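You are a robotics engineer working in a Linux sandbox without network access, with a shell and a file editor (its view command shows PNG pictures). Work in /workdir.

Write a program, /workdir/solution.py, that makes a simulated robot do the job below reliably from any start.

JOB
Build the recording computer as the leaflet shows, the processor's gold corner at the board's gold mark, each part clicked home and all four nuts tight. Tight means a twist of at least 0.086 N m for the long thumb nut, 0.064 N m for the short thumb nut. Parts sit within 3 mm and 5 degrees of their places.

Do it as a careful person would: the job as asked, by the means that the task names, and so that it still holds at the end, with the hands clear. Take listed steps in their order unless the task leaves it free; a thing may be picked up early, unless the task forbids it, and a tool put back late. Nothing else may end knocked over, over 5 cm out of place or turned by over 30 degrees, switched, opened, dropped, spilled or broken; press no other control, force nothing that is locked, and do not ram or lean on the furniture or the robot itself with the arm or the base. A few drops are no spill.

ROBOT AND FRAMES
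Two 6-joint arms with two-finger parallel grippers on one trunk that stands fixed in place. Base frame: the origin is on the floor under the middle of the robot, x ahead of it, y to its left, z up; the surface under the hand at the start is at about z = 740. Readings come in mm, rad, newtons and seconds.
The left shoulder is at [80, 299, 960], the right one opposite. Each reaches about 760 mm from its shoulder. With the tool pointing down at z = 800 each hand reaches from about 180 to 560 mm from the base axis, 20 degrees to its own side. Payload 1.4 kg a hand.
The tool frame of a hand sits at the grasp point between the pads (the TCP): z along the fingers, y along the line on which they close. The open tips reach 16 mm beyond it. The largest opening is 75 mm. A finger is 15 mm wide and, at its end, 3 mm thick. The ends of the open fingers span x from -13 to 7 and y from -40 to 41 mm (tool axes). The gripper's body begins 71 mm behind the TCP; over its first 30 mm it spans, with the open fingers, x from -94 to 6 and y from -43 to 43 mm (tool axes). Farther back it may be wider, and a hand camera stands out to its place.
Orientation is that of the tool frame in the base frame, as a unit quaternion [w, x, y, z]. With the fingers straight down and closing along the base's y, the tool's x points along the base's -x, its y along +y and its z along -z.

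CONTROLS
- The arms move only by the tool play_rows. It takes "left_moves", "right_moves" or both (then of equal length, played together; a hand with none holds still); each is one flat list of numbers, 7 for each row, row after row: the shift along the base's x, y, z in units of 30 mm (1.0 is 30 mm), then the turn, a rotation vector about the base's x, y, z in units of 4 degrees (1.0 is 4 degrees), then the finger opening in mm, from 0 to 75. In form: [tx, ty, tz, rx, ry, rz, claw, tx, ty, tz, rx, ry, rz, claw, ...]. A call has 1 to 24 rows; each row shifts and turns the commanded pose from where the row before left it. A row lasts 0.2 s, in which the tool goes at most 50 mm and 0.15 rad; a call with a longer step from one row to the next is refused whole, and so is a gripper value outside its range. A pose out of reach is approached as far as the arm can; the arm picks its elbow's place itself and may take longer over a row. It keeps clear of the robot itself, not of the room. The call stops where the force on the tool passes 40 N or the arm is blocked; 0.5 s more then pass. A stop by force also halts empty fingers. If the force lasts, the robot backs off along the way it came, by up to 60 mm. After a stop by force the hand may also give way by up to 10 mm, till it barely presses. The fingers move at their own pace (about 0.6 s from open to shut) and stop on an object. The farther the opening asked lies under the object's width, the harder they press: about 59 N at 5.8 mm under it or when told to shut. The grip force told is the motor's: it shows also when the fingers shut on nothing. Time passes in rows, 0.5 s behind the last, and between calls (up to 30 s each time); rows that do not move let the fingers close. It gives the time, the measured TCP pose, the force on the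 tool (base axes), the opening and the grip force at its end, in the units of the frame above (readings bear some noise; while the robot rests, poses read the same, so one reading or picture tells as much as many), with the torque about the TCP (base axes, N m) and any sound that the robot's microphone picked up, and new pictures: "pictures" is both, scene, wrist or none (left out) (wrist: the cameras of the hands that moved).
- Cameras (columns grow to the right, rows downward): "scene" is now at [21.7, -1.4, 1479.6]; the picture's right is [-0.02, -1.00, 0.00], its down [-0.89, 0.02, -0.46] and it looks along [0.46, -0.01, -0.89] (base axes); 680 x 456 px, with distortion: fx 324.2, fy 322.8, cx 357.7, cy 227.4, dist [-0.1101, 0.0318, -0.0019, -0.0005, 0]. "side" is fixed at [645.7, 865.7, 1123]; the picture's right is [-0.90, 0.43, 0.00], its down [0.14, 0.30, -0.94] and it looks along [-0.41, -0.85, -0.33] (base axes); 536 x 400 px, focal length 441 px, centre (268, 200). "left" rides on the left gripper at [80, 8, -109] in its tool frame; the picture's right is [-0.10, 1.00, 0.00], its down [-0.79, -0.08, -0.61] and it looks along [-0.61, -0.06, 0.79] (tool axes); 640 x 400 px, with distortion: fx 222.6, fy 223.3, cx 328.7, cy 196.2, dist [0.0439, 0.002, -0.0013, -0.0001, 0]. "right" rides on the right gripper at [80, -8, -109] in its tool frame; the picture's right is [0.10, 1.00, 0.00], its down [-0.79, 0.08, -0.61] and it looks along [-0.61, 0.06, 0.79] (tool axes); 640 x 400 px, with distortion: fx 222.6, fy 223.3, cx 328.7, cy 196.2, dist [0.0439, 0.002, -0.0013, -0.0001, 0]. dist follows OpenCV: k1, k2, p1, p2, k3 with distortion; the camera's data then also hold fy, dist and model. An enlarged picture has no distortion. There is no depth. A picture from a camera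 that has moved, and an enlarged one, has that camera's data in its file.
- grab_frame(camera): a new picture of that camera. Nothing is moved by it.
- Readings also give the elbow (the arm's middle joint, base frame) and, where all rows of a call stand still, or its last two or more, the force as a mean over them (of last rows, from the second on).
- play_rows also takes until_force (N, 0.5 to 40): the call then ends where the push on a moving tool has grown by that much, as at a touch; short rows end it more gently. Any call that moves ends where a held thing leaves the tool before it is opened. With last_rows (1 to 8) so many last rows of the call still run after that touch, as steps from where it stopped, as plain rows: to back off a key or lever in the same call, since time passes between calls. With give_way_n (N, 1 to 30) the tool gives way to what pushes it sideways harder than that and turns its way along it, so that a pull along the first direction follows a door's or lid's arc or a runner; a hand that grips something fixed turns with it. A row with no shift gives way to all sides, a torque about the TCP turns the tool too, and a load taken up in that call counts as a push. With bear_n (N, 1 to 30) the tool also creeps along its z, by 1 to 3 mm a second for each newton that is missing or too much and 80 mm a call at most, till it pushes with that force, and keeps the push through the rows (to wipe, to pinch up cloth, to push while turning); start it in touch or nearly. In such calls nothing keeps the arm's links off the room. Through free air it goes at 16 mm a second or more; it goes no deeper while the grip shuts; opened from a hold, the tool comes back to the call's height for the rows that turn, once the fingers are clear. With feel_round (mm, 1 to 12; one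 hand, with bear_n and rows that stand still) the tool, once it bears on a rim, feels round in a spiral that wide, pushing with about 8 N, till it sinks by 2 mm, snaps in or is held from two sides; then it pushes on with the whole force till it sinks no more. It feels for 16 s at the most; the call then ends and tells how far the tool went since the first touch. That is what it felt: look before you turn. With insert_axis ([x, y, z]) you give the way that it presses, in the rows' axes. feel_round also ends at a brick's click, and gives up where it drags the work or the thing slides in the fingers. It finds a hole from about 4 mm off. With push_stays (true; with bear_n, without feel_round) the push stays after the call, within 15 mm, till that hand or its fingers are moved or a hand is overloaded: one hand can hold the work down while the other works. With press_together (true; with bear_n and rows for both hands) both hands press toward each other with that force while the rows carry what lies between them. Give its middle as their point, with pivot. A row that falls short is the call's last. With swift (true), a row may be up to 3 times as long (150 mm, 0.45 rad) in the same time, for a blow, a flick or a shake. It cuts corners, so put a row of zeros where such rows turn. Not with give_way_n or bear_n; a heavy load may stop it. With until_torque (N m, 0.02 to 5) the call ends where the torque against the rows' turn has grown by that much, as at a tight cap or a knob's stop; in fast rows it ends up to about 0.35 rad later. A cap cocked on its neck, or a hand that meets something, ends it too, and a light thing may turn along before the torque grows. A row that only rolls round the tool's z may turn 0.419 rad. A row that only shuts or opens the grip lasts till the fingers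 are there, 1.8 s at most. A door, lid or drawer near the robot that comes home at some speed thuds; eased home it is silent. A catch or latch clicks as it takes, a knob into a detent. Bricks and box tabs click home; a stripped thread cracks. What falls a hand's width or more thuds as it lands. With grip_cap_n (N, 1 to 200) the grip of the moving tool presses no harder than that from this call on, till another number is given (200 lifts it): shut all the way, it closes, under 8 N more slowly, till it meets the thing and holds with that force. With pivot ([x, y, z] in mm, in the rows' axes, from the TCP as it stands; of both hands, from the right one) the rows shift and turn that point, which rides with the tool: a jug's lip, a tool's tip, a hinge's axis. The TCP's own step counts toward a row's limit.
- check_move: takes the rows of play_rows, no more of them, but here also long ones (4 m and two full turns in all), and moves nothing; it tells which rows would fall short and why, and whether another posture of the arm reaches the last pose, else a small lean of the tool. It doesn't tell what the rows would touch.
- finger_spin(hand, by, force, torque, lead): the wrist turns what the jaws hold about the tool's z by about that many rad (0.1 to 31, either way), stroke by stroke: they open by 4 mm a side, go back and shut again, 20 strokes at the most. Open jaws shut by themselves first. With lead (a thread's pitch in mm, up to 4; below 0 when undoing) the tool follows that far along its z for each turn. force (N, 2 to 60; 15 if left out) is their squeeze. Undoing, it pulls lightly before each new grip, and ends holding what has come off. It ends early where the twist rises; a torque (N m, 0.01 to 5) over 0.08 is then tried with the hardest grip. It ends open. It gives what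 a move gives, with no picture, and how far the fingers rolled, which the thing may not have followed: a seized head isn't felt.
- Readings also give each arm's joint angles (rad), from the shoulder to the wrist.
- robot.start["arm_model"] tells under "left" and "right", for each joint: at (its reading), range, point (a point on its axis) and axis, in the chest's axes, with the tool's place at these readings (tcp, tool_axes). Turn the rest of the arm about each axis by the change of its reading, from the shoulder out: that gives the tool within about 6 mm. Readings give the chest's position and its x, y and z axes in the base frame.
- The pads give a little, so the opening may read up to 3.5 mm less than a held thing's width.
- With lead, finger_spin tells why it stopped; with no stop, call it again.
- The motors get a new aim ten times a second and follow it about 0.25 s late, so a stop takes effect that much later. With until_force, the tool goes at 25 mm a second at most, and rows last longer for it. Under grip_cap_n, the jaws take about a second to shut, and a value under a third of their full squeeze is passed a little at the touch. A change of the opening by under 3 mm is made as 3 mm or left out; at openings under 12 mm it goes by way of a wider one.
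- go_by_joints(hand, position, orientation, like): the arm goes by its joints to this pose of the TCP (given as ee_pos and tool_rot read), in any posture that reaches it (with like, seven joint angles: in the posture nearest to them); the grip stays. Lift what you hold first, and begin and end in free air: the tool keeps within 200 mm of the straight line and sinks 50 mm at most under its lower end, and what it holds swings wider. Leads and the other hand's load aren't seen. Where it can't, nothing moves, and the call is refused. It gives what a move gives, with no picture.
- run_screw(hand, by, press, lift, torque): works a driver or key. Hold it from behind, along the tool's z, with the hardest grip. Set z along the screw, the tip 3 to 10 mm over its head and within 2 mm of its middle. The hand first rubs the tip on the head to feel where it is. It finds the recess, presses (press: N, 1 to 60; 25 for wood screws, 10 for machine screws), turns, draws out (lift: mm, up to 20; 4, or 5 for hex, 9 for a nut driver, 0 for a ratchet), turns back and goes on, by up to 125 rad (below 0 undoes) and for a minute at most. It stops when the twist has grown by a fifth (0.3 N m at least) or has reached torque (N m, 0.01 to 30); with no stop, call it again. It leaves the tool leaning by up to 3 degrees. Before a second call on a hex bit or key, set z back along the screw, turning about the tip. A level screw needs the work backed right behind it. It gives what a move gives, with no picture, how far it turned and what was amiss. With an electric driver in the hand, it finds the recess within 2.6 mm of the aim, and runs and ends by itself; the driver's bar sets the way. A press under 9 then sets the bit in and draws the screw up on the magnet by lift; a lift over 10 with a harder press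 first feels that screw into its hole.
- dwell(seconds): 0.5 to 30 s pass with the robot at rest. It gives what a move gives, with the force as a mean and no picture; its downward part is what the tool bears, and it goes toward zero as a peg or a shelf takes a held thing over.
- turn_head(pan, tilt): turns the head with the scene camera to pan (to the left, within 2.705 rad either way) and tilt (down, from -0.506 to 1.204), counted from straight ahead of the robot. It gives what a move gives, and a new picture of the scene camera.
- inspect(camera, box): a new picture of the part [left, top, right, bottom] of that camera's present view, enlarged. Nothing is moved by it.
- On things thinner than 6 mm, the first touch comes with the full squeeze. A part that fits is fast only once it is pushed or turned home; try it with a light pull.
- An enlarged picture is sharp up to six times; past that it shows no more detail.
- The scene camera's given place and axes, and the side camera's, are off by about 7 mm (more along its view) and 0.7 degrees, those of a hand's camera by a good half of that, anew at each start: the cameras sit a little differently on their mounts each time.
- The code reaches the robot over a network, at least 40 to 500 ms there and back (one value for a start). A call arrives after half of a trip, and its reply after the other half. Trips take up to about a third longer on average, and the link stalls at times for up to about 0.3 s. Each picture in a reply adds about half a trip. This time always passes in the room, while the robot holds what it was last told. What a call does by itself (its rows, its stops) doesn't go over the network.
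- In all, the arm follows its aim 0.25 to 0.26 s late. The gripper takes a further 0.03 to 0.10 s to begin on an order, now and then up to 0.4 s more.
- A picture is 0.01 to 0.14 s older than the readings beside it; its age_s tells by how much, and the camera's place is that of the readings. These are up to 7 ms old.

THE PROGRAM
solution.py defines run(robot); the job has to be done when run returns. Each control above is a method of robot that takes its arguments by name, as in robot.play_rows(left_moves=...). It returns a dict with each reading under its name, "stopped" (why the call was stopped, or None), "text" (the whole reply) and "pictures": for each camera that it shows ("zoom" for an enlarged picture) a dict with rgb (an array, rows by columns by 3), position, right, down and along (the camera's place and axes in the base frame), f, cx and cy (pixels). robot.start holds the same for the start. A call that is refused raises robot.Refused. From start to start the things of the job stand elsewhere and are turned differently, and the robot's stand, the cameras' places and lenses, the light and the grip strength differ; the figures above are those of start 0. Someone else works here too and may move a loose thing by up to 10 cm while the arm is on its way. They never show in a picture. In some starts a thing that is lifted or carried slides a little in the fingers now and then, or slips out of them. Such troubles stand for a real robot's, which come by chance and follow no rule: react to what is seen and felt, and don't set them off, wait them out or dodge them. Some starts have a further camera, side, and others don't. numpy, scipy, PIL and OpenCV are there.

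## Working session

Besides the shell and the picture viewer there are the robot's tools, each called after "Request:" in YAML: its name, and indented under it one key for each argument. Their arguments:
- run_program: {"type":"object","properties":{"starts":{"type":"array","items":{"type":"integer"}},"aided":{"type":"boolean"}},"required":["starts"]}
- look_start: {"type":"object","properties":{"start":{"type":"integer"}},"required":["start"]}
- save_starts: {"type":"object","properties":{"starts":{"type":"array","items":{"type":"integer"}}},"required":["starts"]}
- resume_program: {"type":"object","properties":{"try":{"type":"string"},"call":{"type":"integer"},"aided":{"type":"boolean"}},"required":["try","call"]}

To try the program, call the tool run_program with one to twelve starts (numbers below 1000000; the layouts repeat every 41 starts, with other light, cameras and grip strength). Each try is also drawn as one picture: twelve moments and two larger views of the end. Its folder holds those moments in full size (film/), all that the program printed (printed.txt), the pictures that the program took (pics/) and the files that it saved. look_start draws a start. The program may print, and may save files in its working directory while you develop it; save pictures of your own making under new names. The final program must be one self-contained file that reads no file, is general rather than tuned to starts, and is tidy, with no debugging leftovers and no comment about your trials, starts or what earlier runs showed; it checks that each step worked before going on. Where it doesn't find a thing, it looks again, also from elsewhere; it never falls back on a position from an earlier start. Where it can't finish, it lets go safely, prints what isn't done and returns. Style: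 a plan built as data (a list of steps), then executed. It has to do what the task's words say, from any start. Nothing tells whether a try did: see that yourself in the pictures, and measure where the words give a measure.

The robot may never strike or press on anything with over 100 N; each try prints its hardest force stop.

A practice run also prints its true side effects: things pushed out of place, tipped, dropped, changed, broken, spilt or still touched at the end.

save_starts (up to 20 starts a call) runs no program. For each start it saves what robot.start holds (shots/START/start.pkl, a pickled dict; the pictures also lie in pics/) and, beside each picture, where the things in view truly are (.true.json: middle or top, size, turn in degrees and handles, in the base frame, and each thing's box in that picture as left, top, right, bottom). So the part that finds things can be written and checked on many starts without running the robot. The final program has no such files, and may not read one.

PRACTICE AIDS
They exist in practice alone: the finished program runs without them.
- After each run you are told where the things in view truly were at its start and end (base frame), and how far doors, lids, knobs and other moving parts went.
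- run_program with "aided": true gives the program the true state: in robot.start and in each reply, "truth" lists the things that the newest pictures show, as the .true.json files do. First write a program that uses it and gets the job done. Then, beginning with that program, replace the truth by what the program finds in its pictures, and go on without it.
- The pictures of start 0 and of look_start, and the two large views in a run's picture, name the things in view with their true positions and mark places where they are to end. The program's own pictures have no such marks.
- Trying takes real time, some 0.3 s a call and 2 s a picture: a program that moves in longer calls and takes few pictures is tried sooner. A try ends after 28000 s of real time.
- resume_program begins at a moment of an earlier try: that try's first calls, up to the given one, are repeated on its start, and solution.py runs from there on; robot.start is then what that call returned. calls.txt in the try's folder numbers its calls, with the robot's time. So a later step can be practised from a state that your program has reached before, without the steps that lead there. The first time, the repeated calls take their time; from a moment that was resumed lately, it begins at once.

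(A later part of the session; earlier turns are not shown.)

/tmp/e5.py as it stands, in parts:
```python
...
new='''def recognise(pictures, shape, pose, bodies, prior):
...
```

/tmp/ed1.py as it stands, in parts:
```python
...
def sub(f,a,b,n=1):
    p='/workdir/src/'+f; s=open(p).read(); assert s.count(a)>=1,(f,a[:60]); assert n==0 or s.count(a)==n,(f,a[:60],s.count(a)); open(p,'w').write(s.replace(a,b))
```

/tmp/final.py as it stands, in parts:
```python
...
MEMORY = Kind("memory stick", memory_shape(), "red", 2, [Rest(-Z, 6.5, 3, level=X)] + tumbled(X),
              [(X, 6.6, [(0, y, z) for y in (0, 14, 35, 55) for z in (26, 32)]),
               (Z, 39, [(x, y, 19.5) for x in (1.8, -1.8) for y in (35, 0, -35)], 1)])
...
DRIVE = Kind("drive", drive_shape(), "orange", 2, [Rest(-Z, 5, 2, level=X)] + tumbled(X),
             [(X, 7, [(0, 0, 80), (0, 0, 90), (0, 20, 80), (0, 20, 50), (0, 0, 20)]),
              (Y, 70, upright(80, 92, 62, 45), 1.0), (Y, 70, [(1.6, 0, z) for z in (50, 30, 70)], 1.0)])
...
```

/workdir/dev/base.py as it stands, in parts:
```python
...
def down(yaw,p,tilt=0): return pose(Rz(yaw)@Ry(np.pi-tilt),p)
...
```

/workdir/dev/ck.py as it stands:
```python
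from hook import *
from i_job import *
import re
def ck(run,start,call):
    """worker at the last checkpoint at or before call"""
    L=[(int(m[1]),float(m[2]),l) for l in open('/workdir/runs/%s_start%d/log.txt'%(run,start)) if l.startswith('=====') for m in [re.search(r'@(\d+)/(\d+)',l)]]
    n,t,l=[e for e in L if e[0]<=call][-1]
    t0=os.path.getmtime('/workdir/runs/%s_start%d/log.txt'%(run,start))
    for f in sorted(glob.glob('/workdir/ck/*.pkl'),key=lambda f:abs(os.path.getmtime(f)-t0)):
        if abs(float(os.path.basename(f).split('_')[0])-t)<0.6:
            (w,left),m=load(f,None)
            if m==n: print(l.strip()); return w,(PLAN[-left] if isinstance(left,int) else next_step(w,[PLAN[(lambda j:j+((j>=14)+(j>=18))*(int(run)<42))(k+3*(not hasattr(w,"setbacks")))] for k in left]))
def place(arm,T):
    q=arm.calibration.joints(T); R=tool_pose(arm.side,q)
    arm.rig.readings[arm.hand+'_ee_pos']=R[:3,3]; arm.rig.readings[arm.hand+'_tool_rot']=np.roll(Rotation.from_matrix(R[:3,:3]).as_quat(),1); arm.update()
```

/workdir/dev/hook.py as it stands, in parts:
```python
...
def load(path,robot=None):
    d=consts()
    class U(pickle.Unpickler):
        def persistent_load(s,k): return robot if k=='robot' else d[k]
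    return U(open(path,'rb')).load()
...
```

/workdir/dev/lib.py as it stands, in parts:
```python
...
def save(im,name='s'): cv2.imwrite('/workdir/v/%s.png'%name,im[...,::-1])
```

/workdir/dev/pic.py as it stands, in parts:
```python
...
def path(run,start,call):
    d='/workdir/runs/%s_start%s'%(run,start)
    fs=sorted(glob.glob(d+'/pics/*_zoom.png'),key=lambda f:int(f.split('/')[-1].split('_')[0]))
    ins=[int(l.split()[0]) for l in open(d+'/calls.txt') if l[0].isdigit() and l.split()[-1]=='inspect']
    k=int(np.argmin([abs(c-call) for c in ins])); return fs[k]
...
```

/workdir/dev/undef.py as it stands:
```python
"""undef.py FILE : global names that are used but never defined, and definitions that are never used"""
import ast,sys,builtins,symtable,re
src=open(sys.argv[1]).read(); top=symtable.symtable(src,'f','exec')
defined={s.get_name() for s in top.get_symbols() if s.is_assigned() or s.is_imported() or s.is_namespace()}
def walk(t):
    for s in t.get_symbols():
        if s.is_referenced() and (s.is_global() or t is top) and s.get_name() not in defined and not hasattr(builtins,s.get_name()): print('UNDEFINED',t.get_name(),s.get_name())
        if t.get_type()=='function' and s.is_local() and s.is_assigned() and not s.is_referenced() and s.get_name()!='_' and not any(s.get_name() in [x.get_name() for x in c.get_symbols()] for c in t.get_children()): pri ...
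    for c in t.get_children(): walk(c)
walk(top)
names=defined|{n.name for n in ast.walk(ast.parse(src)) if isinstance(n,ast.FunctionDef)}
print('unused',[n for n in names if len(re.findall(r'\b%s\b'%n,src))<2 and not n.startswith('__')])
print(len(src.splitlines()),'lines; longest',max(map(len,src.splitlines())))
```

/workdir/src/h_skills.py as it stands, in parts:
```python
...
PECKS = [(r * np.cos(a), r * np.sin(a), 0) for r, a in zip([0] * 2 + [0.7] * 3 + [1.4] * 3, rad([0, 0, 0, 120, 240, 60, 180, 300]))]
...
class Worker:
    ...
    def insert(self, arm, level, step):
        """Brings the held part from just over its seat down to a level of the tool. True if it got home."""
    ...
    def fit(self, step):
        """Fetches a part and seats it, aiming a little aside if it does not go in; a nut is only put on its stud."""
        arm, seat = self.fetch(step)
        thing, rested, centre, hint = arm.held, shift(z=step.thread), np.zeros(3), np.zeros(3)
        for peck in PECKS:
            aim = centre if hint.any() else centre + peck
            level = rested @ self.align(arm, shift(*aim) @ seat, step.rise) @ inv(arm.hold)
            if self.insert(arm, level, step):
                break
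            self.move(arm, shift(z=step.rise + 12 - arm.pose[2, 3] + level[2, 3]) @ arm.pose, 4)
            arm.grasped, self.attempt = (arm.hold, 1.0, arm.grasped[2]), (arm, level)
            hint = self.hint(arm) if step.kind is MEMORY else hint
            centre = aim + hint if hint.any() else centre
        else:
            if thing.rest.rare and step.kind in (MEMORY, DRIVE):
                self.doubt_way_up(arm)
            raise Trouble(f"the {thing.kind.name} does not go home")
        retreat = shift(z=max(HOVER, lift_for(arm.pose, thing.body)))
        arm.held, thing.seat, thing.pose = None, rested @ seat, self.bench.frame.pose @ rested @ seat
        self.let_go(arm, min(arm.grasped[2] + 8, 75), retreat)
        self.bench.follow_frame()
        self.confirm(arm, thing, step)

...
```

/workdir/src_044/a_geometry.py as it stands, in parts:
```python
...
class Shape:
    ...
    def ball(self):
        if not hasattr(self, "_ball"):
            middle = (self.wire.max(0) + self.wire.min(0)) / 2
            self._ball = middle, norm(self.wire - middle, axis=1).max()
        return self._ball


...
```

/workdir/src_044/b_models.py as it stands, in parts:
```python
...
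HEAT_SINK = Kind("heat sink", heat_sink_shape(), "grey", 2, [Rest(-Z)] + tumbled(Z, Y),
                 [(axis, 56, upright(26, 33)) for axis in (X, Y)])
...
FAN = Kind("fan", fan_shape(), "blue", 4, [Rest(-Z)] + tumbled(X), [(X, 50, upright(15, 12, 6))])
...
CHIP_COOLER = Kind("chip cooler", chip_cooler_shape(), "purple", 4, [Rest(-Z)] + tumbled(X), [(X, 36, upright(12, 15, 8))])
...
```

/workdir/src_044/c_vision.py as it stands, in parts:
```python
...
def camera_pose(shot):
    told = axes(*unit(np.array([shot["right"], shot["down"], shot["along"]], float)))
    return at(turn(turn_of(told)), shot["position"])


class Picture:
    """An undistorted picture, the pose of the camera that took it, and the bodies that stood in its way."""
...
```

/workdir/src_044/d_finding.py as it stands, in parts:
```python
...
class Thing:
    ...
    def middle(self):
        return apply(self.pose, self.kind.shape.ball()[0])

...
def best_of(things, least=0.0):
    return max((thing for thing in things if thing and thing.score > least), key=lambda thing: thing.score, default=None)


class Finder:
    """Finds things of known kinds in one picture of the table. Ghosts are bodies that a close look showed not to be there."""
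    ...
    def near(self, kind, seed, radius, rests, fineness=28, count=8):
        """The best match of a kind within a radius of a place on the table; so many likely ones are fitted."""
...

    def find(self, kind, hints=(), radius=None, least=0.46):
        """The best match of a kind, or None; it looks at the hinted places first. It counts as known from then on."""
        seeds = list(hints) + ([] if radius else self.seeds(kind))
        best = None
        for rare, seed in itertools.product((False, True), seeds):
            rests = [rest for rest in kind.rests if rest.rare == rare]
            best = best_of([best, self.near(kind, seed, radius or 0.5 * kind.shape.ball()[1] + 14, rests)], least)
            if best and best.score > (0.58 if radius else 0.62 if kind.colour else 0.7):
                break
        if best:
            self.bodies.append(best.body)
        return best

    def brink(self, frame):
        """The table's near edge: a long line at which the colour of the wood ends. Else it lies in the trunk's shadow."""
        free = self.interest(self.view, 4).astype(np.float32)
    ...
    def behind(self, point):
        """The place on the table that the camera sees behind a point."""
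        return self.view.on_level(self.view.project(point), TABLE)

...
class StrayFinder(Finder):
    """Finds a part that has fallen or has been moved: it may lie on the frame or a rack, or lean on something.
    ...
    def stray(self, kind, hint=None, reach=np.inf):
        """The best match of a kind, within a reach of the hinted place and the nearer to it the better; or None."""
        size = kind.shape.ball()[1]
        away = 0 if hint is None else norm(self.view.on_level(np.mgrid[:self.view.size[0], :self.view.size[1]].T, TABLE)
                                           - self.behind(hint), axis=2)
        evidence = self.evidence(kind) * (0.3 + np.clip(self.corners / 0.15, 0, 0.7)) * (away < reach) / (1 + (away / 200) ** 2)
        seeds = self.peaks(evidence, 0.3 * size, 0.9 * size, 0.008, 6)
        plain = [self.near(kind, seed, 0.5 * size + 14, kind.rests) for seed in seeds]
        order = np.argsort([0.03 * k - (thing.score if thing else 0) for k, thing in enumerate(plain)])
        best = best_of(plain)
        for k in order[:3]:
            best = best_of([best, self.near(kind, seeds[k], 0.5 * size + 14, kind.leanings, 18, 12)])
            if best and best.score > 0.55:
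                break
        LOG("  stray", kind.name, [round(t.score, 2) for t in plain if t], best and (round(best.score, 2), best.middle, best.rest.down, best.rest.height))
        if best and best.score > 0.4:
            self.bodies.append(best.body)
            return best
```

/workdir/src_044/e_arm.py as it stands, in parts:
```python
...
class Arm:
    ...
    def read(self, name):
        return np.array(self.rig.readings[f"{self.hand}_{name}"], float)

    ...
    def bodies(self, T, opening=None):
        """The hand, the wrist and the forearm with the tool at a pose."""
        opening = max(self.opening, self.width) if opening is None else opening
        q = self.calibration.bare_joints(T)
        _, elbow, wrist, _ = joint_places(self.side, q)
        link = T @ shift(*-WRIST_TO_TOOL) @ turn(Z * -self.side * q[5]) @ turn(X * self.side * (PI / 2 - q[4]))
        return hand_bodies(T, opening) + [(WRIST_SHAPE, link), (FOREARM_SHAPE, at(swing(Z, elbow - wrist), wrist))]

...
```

```bash
cd /workdir; cat > /tmp/e10.py <<'E'
exec(open('/tmp/ed1.py').read())
sub('d_finding.py','''                break
        if best:
            self.bodies.append(best.body)
        return best
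''','''                break
        if best:
            best = self.righted(best)
            self.bodies.append(best.body)
        return best
''')
sub('d_finding.py','''    def find(self, kind, hints''','''    def righted(self, thing):
        """A block that seems to have tumbled is rather taken to stand upright, if that fits about as well."""
        kind = thing.kind
        if thing.rest.rare and kind in (HEAT_SINK, FAN, CHIP_COOLER):
            standing = self.near(kind, self.behind(thing.middle), 0.5 * kind.shape.ball()[1] + 14, kind.rests[:1])
            return best_of([standing], 0.9 * thing.score) or thing
        return thing

    def find(self, kind, hints''')
sub('d_finding.py','''        if best and best.score > 0.4:
            self.bodies''','''        if best and best.score > 0.4:
            best = self.righted(best)
            self.bodies''')
E
python /tmp/e10.py; cat runs/044_start156/pics/666_zoom.json | head -c 600; echo
cat > dev/t_right.py <<'E'
from ck import *
import json
from PIL import Image
def pic(n):
    d=json.load(open(f'/workdir/runs/044_start156/pics/{n}_zoom.json')); d=d.get('camera',d)
    rgb=np.array(Image.open(f'/workdir/runs/044_start156/pics/{n}_zoom.png').convert('RGB'))
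    return Picture(rgb,d['f'],(d['cx'],d['cy']),camera_pose(d))
show=lambda t: t and (round(t.score,2),t.middle.round(),t.rest.down.round(1),t.rest.rare)
R=Finder.righted
for n in (666,696):
  p=pic(n)
  for on in (0,1):
    Finder.righted=R if on else (lambda s,t:t)
    f=Finder(p,[]); old=np.array([541,-268,750.])
    print(n,on,'find',show(f.find(CHIP_COOLER,[f.behind(old)],45,0.55)),'stray',show(StrayFinder(p,[],()).stray(CHIP_COOLER,old,70)),flush=True)
E
cd dev; timeout 100 python t_right.py 2>&1 | tail -12
```

```text
{"position": [477.1, -222.9, 904.0], "right": [0.5972, 0.8018, 0.0246], "down": [0.6269, -0.4856, 0.6092], "along": [0.5004, -0.3484, -0.7926], "f": 303.1, "cx": 330.1, "cy": 256.9, "age_s": 0.042}
666 0 find (np.float64(0.56), array([ 528., -221.,  759.]), array([1., 0., 0.]), True) stray (np.float64(0.76), array([ 527., -215.,  750.]), array([-0., -0., -1.]), False)
666 1 find (np.float64(0.76), array([ 527., -215.,  750.]), array([-0., -0., -1.]), False) stray (np.float64(0.76), array([ 527., -215.,  750.]), array([-0., -0., -1.]), False)
696 0 find None stray (np.float64(0.77), array([ 541., -208.,  751.]), array([-0., -0., -1.]), False)
696 1 find None stray (np.float64(0.77), array([ 541., -208.,  751.]), array([-0., -0., -1.]), False)
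```

```bash
cd /workdir; cat > /tmp/e11.py <<'E'
exec(open('/tmp/ed1.py').read())
sub('h_skills.py','''        for peck in PECKS:
''','''        fallen = thing.rest.rare and step.kind in (MEMORY, DRIVE)
        for peck in PECKS[:4 if fallen else None]:
''')
sub('h_skills.py','''            if thing.rest.rare and step.kind in (MEMORY, DRIVE):
''','''            if fallen:
''')
E
python /tmp/e11.py; mkdir -p snap/f045; cp solution.py snap/final_044.py; python build.py final snap/f045/final.py; python dev/undef.py snap/f045/final.py | grep -v "unused local"; diff snap/final_044.py snap/f045/final.py; cp -r src src_045
cat > solution.py <<'E'
import sys, datetime
sys.path.insert(0, '/workdir/snap/f045')
import final
END = datetime.datetime(2026, 12, 25, 9, 45, 30, tzinfo=datetime.timezone.utc)
class Cut(BaseException): pass
class Capped:
    def __init__(self, robot): self._robot = robot
    def __getattr__(self, name):
        if datetime.datetime.now(datetime.timezone.utc) > END: raise Cut
        return getattr(self._robot, name)
def run(robot):
    try: final.run(Capped(robot))
    except Cut: print("CUT OFF by the practice time cap")
E
grep -n "robot\b" snap/f045/final.py | head -20; python -c "import solution; print(len(solution.final.PLAN))"
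```

```text
unused []
2915 lines; longest 139
1234a1235,1242
>     def righted(self, thing):
>         """A block that seems to have tumbled is rather taken to stand upright, if that fits about as well."""
>         kind = thing.kind
>         if thing.rest.rare and kind in (HEAT_SINK, FAN, CHIP_COOLER):
>             standing = self.near(kind, self.behind(thing.middle), 0.5 * kind.shape.ball()[1] + 14, kind.rests[:1])
>             return best_of([standing], 0.9 * thing.score) or thing
>         return thing
> 
1244a1253
>             best = self.righted(best)
1363a1373
>             best = self.righted(best)
2313a2324
> BLOCKS = PROCESSOR, HEAT_SINK, FAN, CHIP_COOLER     # parts that can be put down for a fresh look at how they are turned
2658a2670,2676
>     @staticmethod
>     def doubt_way_up(arm):
>         """A flat part that has lain on its side looks much the same upside down; from now on it is taken to be held so."""
>         arm.hold = arm.hold @ about(arm.held.kind.shape.ball()[0], turn(X * PI))
>         arm.grasped = arm.hold, 1.0, arm.grasped[2]
>         arm.update()
> 
2663c2681,2682
<         for peck in PECKS:
---
>         fallen = thing.rest.rare and step.kind in (MEMORY, DRIVE)
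>         for peck in PECKS[:4 if fallen else None]:
2672a2692,2693
>             if fallen:
>                 self.doubt_way_up(arm)
2800,2801c2821,2823
<         if isinstance(trouble, Unseen) and holder:
<             thing = holder.held
---
>         thing = holder and holder.held
>         suspect = thing and thing.kind in BLOCKS and self.setbacks % (2 if thing.rest.rare else 4) == 0
>         if thing and (suspect or isinstance(trouble, Unseen)):
2807c2829
<         if elusive or isinstance(trouble, Astray):
---
>         if suspect or elusive or isinstance(trouble, Astray):
273:# ---------------------------------------------------------------- the robot's own shapes
1585:        """The gap between the hand and the trunk as the robot itself reckons it, from its readings."""
1710:    """The robot's controls, its newest readings and its two arms."""
1712:    def __init__(self, robot):
1713:        self.robot = robot
1714:        self.readings = {key: value for key, value in robot.start.items() if key != "pictures"}
1715:        self.lenses = {name: Lens(shot) for name, shot in robot.start["pictures"].items()}
1721:            reply = getattr(self.robot, control)(**arguments)
1722:        except self.robot.Refused as refusal:
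1780:        """What of the robot itself may stand in the way of the head's camera."""
2341:    def __init__(self, robot, kinds):
2342:        self.rig = Rig(robot)
2904:def run(robot):
2905:    worker, left = Worker(robot, PARTS), list(PLAN)
22
```

Request:
run_program:
  starts: [154,156,158,159]
  aided: false

```text
start 154: the program ran to its end; ended at 2089 s after 1264 calls; force stops 0; side effects: none; picture: runs/045_start154/film.png
truly, at the start (base frame, mm): open computer frame middle [350.0, 69.0, 791.0], turned -92.0 degrees; processor middle [481.0, -285.0, 769.0], turned -106.0 degrees; heat sink middle [393.0, -499.0, 760.0], turned -179.0 degrees; long thumb nut middle [251.0, -180.0, 763.0], turned 107.0 degrees; long thumb nut middle [354.0, -258.0, 763.0], turned -1.0 degrees; cooling fan middle [534.0, -175.0, 750.0], turned 25.0 degrees; memory stick middle [442.0, 392.0, 766.0], turned -91.0 degrees; memory stick middle [442.0, 358.0, 766.0], turned -91.0 degrees; memory stick middle [441.0, 326.0, 766.0], turned -91.0 degrees; memory stick middle [441.0, 294.0, 766.0], turned -91.0 degrees; chip cooler middle [334.0, -154.0, 750.0], turned 176.0 degrees; graphics card middle [450.0, 510.0, 752.0], turned -174.0 degrees; sound card middle [248.0, 509.0, 755.0], turned -117.0 degrees; short thumb nut middle [187.0, -322.0, 758.0], turned -65.0 degrees; short thumb nut middle [285.0, -363.0, 748.0], turned -18.0 degrees; drive middle [467.0, -335.0, 795.0], turned -106.0 degrees
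truly, at the end (base frame, mm): open computer frame middle [350.0, 69.0, 791.0], turned -92.0 degrees; processor middle [401.0, 85.0, 774.0], turned -92.0 degrees; heat sink middle [400.0, 86.0, 797.0], turned -92.0 degrees; long thumb nut middle [403.0, 137.0, 806.0], turned -31.0 degrees; long thumb nut middle [399.0, 33.0, 808.0], turned -47.0 degrees; cooling fan middle [400.0, 87.0, 823.0], turned 88.0 degrees; memory stick middle [389.0, -18.0, 786.0], turned -92.0 degrees; memory stick middle [390.0, 3.0, 786.0], turned -92.0 degrees; memory stick middle [396.0, 167.0, 786.0], turned -92.0 degrees; memory stick middle [396.0, 189.0, 786.0], turned -92.0 degrees; chip cooler middle [266.0, 8.0, 777.0], turned 88.0 degrees; graphics card middle [290.0, 152.0, 801.0], turned -92.0 degrees; sound card middle [247.0, 172.0, 801.0], turned -94.0 degrees; short thumb nut middle [253.0, 232.0, 841.0], turned -114.0 degrees; short thumb nut middle [298.0, 230.0, 841.0], turned 111.0 degrees; drive middle [376.0, -59.0, 803.0], turned -92.0 degrees
The computer is built.

start 156: the program ran to its end; ended at 2356 s after 1343 calls; force stops 0; side effects: none; picture: runs/045_start156/film.png
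truly, at the start (base frame, mm): open computer frame middle [366.0, -42.0, 791.0], turned -95.0 degrees; processor middle [531.0, -364.0, 769.0], turned -114.0 degrees; heat sink middle [357.0, -346.0, 760.0], turned -47.0 degrees; long thumb nut middle [235.0, -341.0, 773.0], turned -83.0 degrees; long thumb nut middle [241.0, -390.0, 773.0], turned -83.0 degrees; cooling fan middle [472.0, -534.0, 750.0], turned -9.0 degrees; memory stick middle [486.0, 283.0, 766.0], turned -97.0 degrees; memory stick middle [481.0, 249.0, 766.0], turned -97.0 degrees; memory stick middle [477.0, 217.0, 766.0], turned -97.0 degrees; memory stick middle [473.0, 185.0, 766.0], turned -97.0 degrees; chip cooler middle [541.0, -268.0, 750.0], turned -131.0 degrees; graphics card middle [299.0, 267.0, 780.0], turned -89.0 degrees; sound card middle [427.0, 352.0, 748.0], turned -2.0 degrees; short thumb nut middle [215.0, -484.0, 749.0], turned 97.0 degrees; short thumb nut middle [353.0, -486.0, 748.0], turned -157.0 degrees; drive middle [510.0, -412.0, 795.0], turned -114.0 degrees
truly, at the end (base frame, mm): open computer frame middle [366.0, -42.0, 791.0], turned -95.0 degrees; processor middle [417.0, -29.0, 774.0], turned -95.0 degrees; heat sink middle [417.0, -27.0, 797.0], turned -95.0 degrees; long thumb nut middle [422.0, 23.0, 806.0], turned 155.0 degrees; long thumb nut middle [413.0, -80.0, 808.0], turned 180.0 degrees; cooling fan middle [417.0, -27.0, 823.0], turned 85.0 degrees; memory stick middle [400.0, -132.0, 786.0], turned -95.0 degrees; memory stick middle [402.0, -110.0, 786.0], turned -95.0 degrees; memory stick middle [416.0, 54.0, 786.0], turned -95.0 degrees; memory stick middle [418.0, 76.0, 786.0], turned -95.0 degrees; chip cooler middle [279.0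, -99.0, 777.0], turned 175.0 degrees; graphics card middle [310.0, 44.0, 800.0], turned -95.0 degrees; sound card middle [269.0, 66.0, 800.0], turned -97.0 degrees; short thumb nut middle [278.0, 125.0, 841.0], turned -97.0 degrees; short thumb nut middle [322.0, 121.0, 841.0], turned 155.0 degrees; drive middle [385.0, -171.0, 803.0], turned -95.0 degrees
The computer is built.

start 158: the program ran to its end; ended at 2242 s after 1389 calls; force stops 0; side effects: none; picture: runs/045_start158/film.png
truly, at the start (base frame, mm): open computer frame middle [358.0, 98.0, 791.0], turned -98.0 degrees; processor middle [525.0, -179.0, 769.0], turned -83.0 degrees; heat sink middle [383.0, -198.0, 760.0], turned -74.0 degrees; long thumb nut middle [244.0, -191.0, 773.0], turned -95.0 degrees; long thumb nut middle [255.0, -121.0, 763.0], turned 76.0 degrees; cooling fan middle [530.0, -423.0, 750.0], turned 157.0 degrees; memory stick middle [481.0, 463.0, 766.0], turned -78.0 degrees; memory stick middle [488.0, 430.0, 766.0], turned -78.0 degrees; memory stick middle [495.0, 398.0, 766.0], turned -78.0 degrees; memory stick middle [501.0, 367.0, 766.0], turned -78.0 degrees; chip cooler middle [570.0, 111.0, 750.0], turned 1.0 degrees; graphics card middle [316.0, 458.0, 780.0], turned -92.0 degrees; sound card middle [218.0, 487.0, 760.0], turned 43.0 degrees; short thumb nut middle [299.0, -171.0, 748.0], turned 147.0 degrees; short thumb nut middle [451.0, -380.0, 748.0], turned 159.0 degrees; drive middle [531.0, -230.0, 795.0], turned -83.0 degrees
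truly, at the end (base frame, mm): open computer frame middle [358.0, 98.0, 791.0], turned -98.0 degrees; processor middle [410.0, 109.0, 774.0], turned -98.0 degrees; heat sink middle [409.0, 110.0, 797.0], turned -98.0 degrees; long thumb nut middle [403.0, 58.0, 808.0], turned 160.0 degrees; long thumb nut middle [417.0, 161.0, 806.0], turned 117.0 degrees; cooling fan middle [409.0, 111.0, 823.0], turned -98.0 degrees; memory stick middle [388.0, 7.0, 786.0], turned -98.0 degrees; memory stick middle [391.0, 29.0, 786.0], turned -98.0 degrees; memory stick middle [413.0, 192.0, 786.0], turned -98.0 degrees; memory stick middle [416.0, 214.0, 786.0], turned -98.0 degrees; chip cooler middle [268.0, 46.0, 777.0], turned -97.0 degrees; graphics card middle [306.0, 186.0, 801.0], turned -98.0 degrees; sound card middle [266.0, 210.0, 800.0], turned -99.0 degrees; short thumb nut middle [322.0, 263.0, 841.0], turned 15.0 degrees; short thumb nut middle [277.0, 269.0, 841.0], turned 64.0 degrees; drive middle [371.0, -32.0, 803.0], turned -98.0 degrees
Setback at 'seat the processor': the processor has left the hand.
Setback at 'seat the processor': the processor has left the hand.
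Setback at 'click in the sound card': the sound card has left the hand.
Setback at 'click in the sound card': the sound card is not as it was seen.
The computer is built.

start 159: the program ran to its end; ended at 2249 s after 1319 calls; force stops 0; side effects: none; picture: runs/045_start159/film.png
truly, at the start (base frame, mm): open computer frame middle [386.0, 22.0, 791.0], turned -83.0 degrees; processor middle [592.0, -309.0, 769.0], turned -97.0 degrees; heat sink middle [391.0, -379.0, 760.0], turned -82.0 degrees; long thumb nut middle [349.0, -239.0, 763.0], turned -95.0 degrees; long thumb nut middle [223.0, -348.0, 763.0], turned -73.0 degrees; cooling fan middle [513.0, -486.0, 750.0], turned -58.0 degrees; memory stick middle [501.0, 379.0, 766.0], turned -68.0 degrees; memory stick middle [514.0, 347.0, 766.0], turned -68.0 degrees; memory stick middle [526.0, 318.0, 766.0], turned -68.0 degrees; memory stick middle [538.0, 288.0, 766.0], turned -68.0 degrees; chip cooler middle [488.0, -333.0, 750.0], turned -27.0 degrees; graphics card middle [344.0, 364.0, 780.0], turned -95.0 degrees; sound card middle [287.0, 388.0, 779.0], turned -95.0 degrees; short thumb nut middle [312.0, -363.0, 748.0], turned 77.0 degrees; short thumb nut middle [255.0, -395.0, 758.0], turned -90.0 degrees; drive middle [586.0, -360.0, 795.0], turned -97.0 degrees
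truly, at the end (base frame, mm): open computer frame middle [386.0, 22.0, 791.0], turned -83.0 degrees; processor middle [433.0, 47.0, 774.0], turned -83.0 degrees; heat sink middle [434.0, 45.0, 797.0], turned 97.0 degrees; long thumb nut middle [440.0, -5.0, 806.0], turned -74.0 degrees; long thumb nut middle [427.0, 98.0, 808.0], turned -74.0 degrees; cooling fan middle [434.0, 45.0, 823.0], turned 7.0 degrees; memory stick middle [412.0, 148.0, 786.0], turned -83.0 degrees; memory stick middle [415.0, 127.0, 786.0], turned -83.0 degrees; memory stick middle [436.0, -36.0, 787.0], turned -83.0 degrees; memory stick middle [438.0, -58.0, 786.0], turned -83.0 degrees; chip cooler middle [313.0, -52.0, 777.0], turned 7.0 degrees; graphics card middle [313.0, 94.0, 800.0], turned -83.0 degrees; sound card middle [268.0, 108.0, 801.0], turned -84.0 degrees; short thumb nut middle [308.0, 173.0, 841.0], turned -3.0 degrees; short thumb nut middle [264.0, 167.0, 841.0], turned 31.0 degrees; drive middle [435.0, -128.0, 803.0], turned -83.0 degrees
The computer is built.
```

```bash
cd /workdir; cp snap/f045/final.py solution.py; cmp solution.py snap/f045/final.py && echo identical; grep -n -E "^(import|from) " solution.py; grep -n -E "open\(|/workdir|# dev|LOG\(|SHOT\(|DUMP\(|truth" solution.py; mkdir -p /tmp/iso && cp solution.py /tmp/iso/ && cd /tmp/iso && python -c "import solution; print(len(solution.PLAN), callable(solution.run))"; cd /workdir; python - <<'E'
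from PIL import Image
M=Image.new('RGB',(1600,1000))
for k,s in enumerate((154,156,158,159)):
    im=Image.open(f'runs/045_start{s}/film.png').convert('RGB'); import glob
    f=sorted(glob.glob(f'runs/045_start{s}/film/*'))
    print(s,f[-3:])
    last=[x for x in f if 'scene' in x or True][-1]
    M.paste(im.crop((130,640,530,890)).resize((800,500),Image.LANCZOS),(k%2*800,k//2*500))
M.save('/tmp/end.png')
E
```

```text
identical
7:import contextlib
8:import copy
9:import functools
10:import itertools
11:import math
12:import re
13:from collections import Counter
14:from dataclasses import dataclass, replace
16:import cv2
17:import numpy as np
18:from scipy.sparse.csgraph import dijkstra
19:from scipy.spatial import ConvexHull
20:from scipy.spatial.transform import Rotation
22 True
154 ['runs/045_start154/film/09_1387s.png', 'runs/045_start154/film/10_1716s.png', 'runs/045_start154/film/11_2089s.png']
156 ['runs/045_start156/film/09_1588s.png', 'runs/045_start156/film/10_1955s.png', 'runs/045_start156/film/11_2356s.png']
158 ['runs/045_start158/film/09_1598s.png', 'runs/045_start158/film/10_1967s.png', 'runs/045_start158/film/11_2242s.png']
159 ['runs/045_start159/film/09_1559s.png', 'runs/045_start159/film/10_1926s.png', 'runs/045_start159/film/11_2249s.png']
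```

View /tmp/end.png

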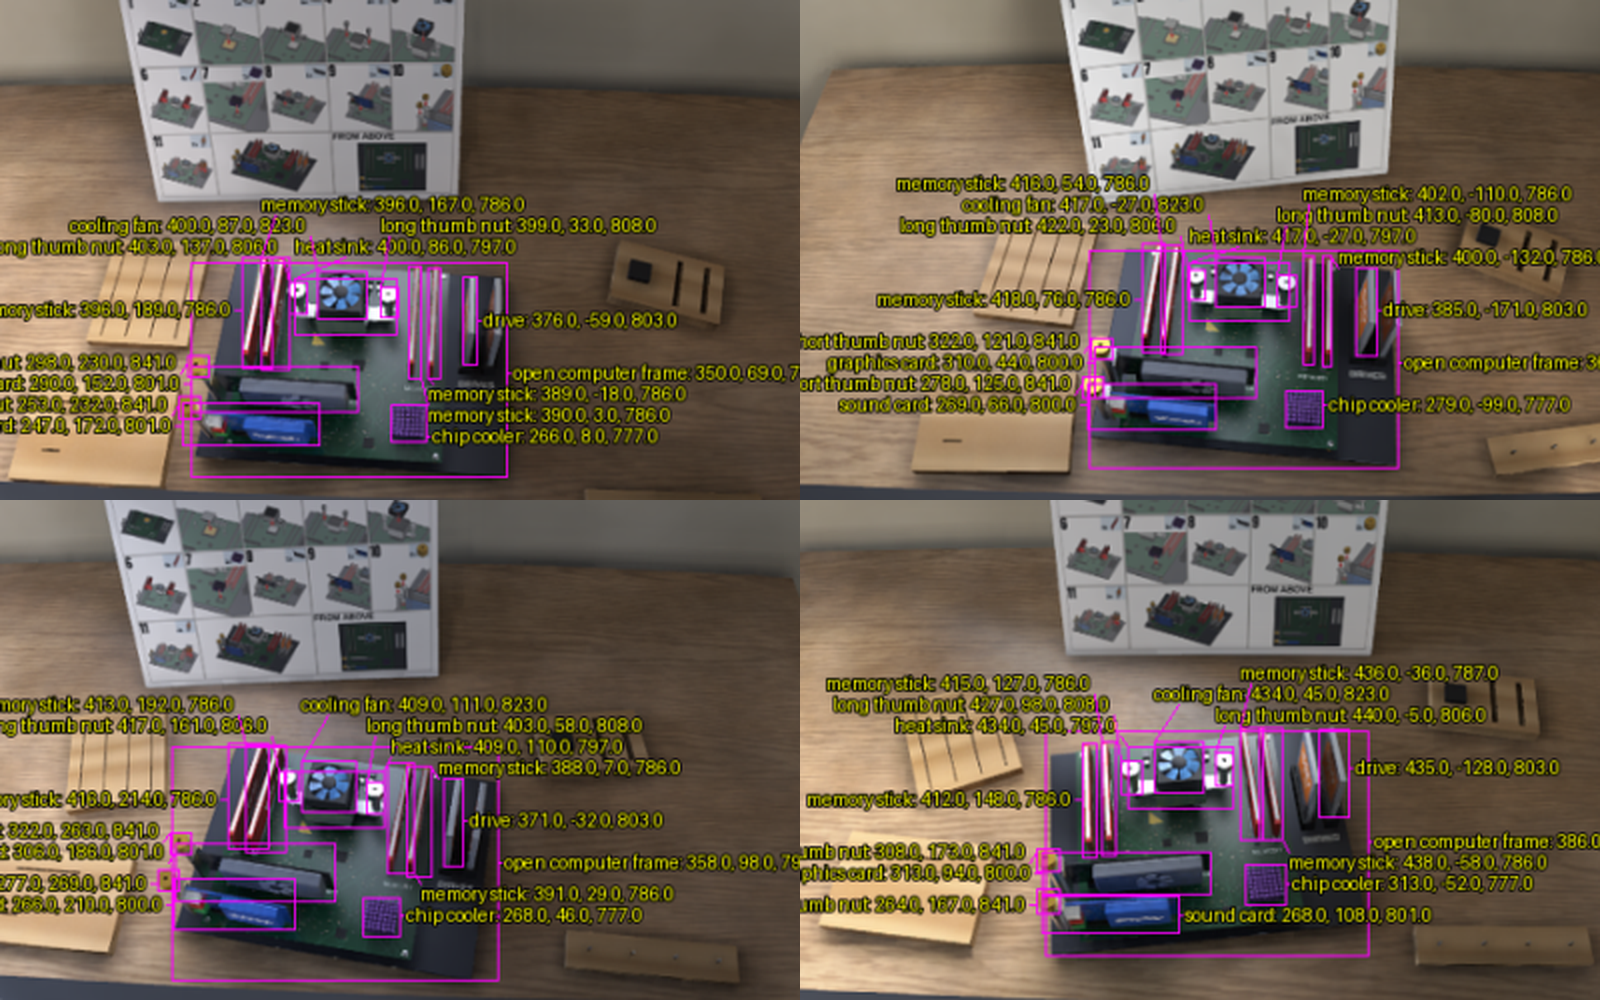

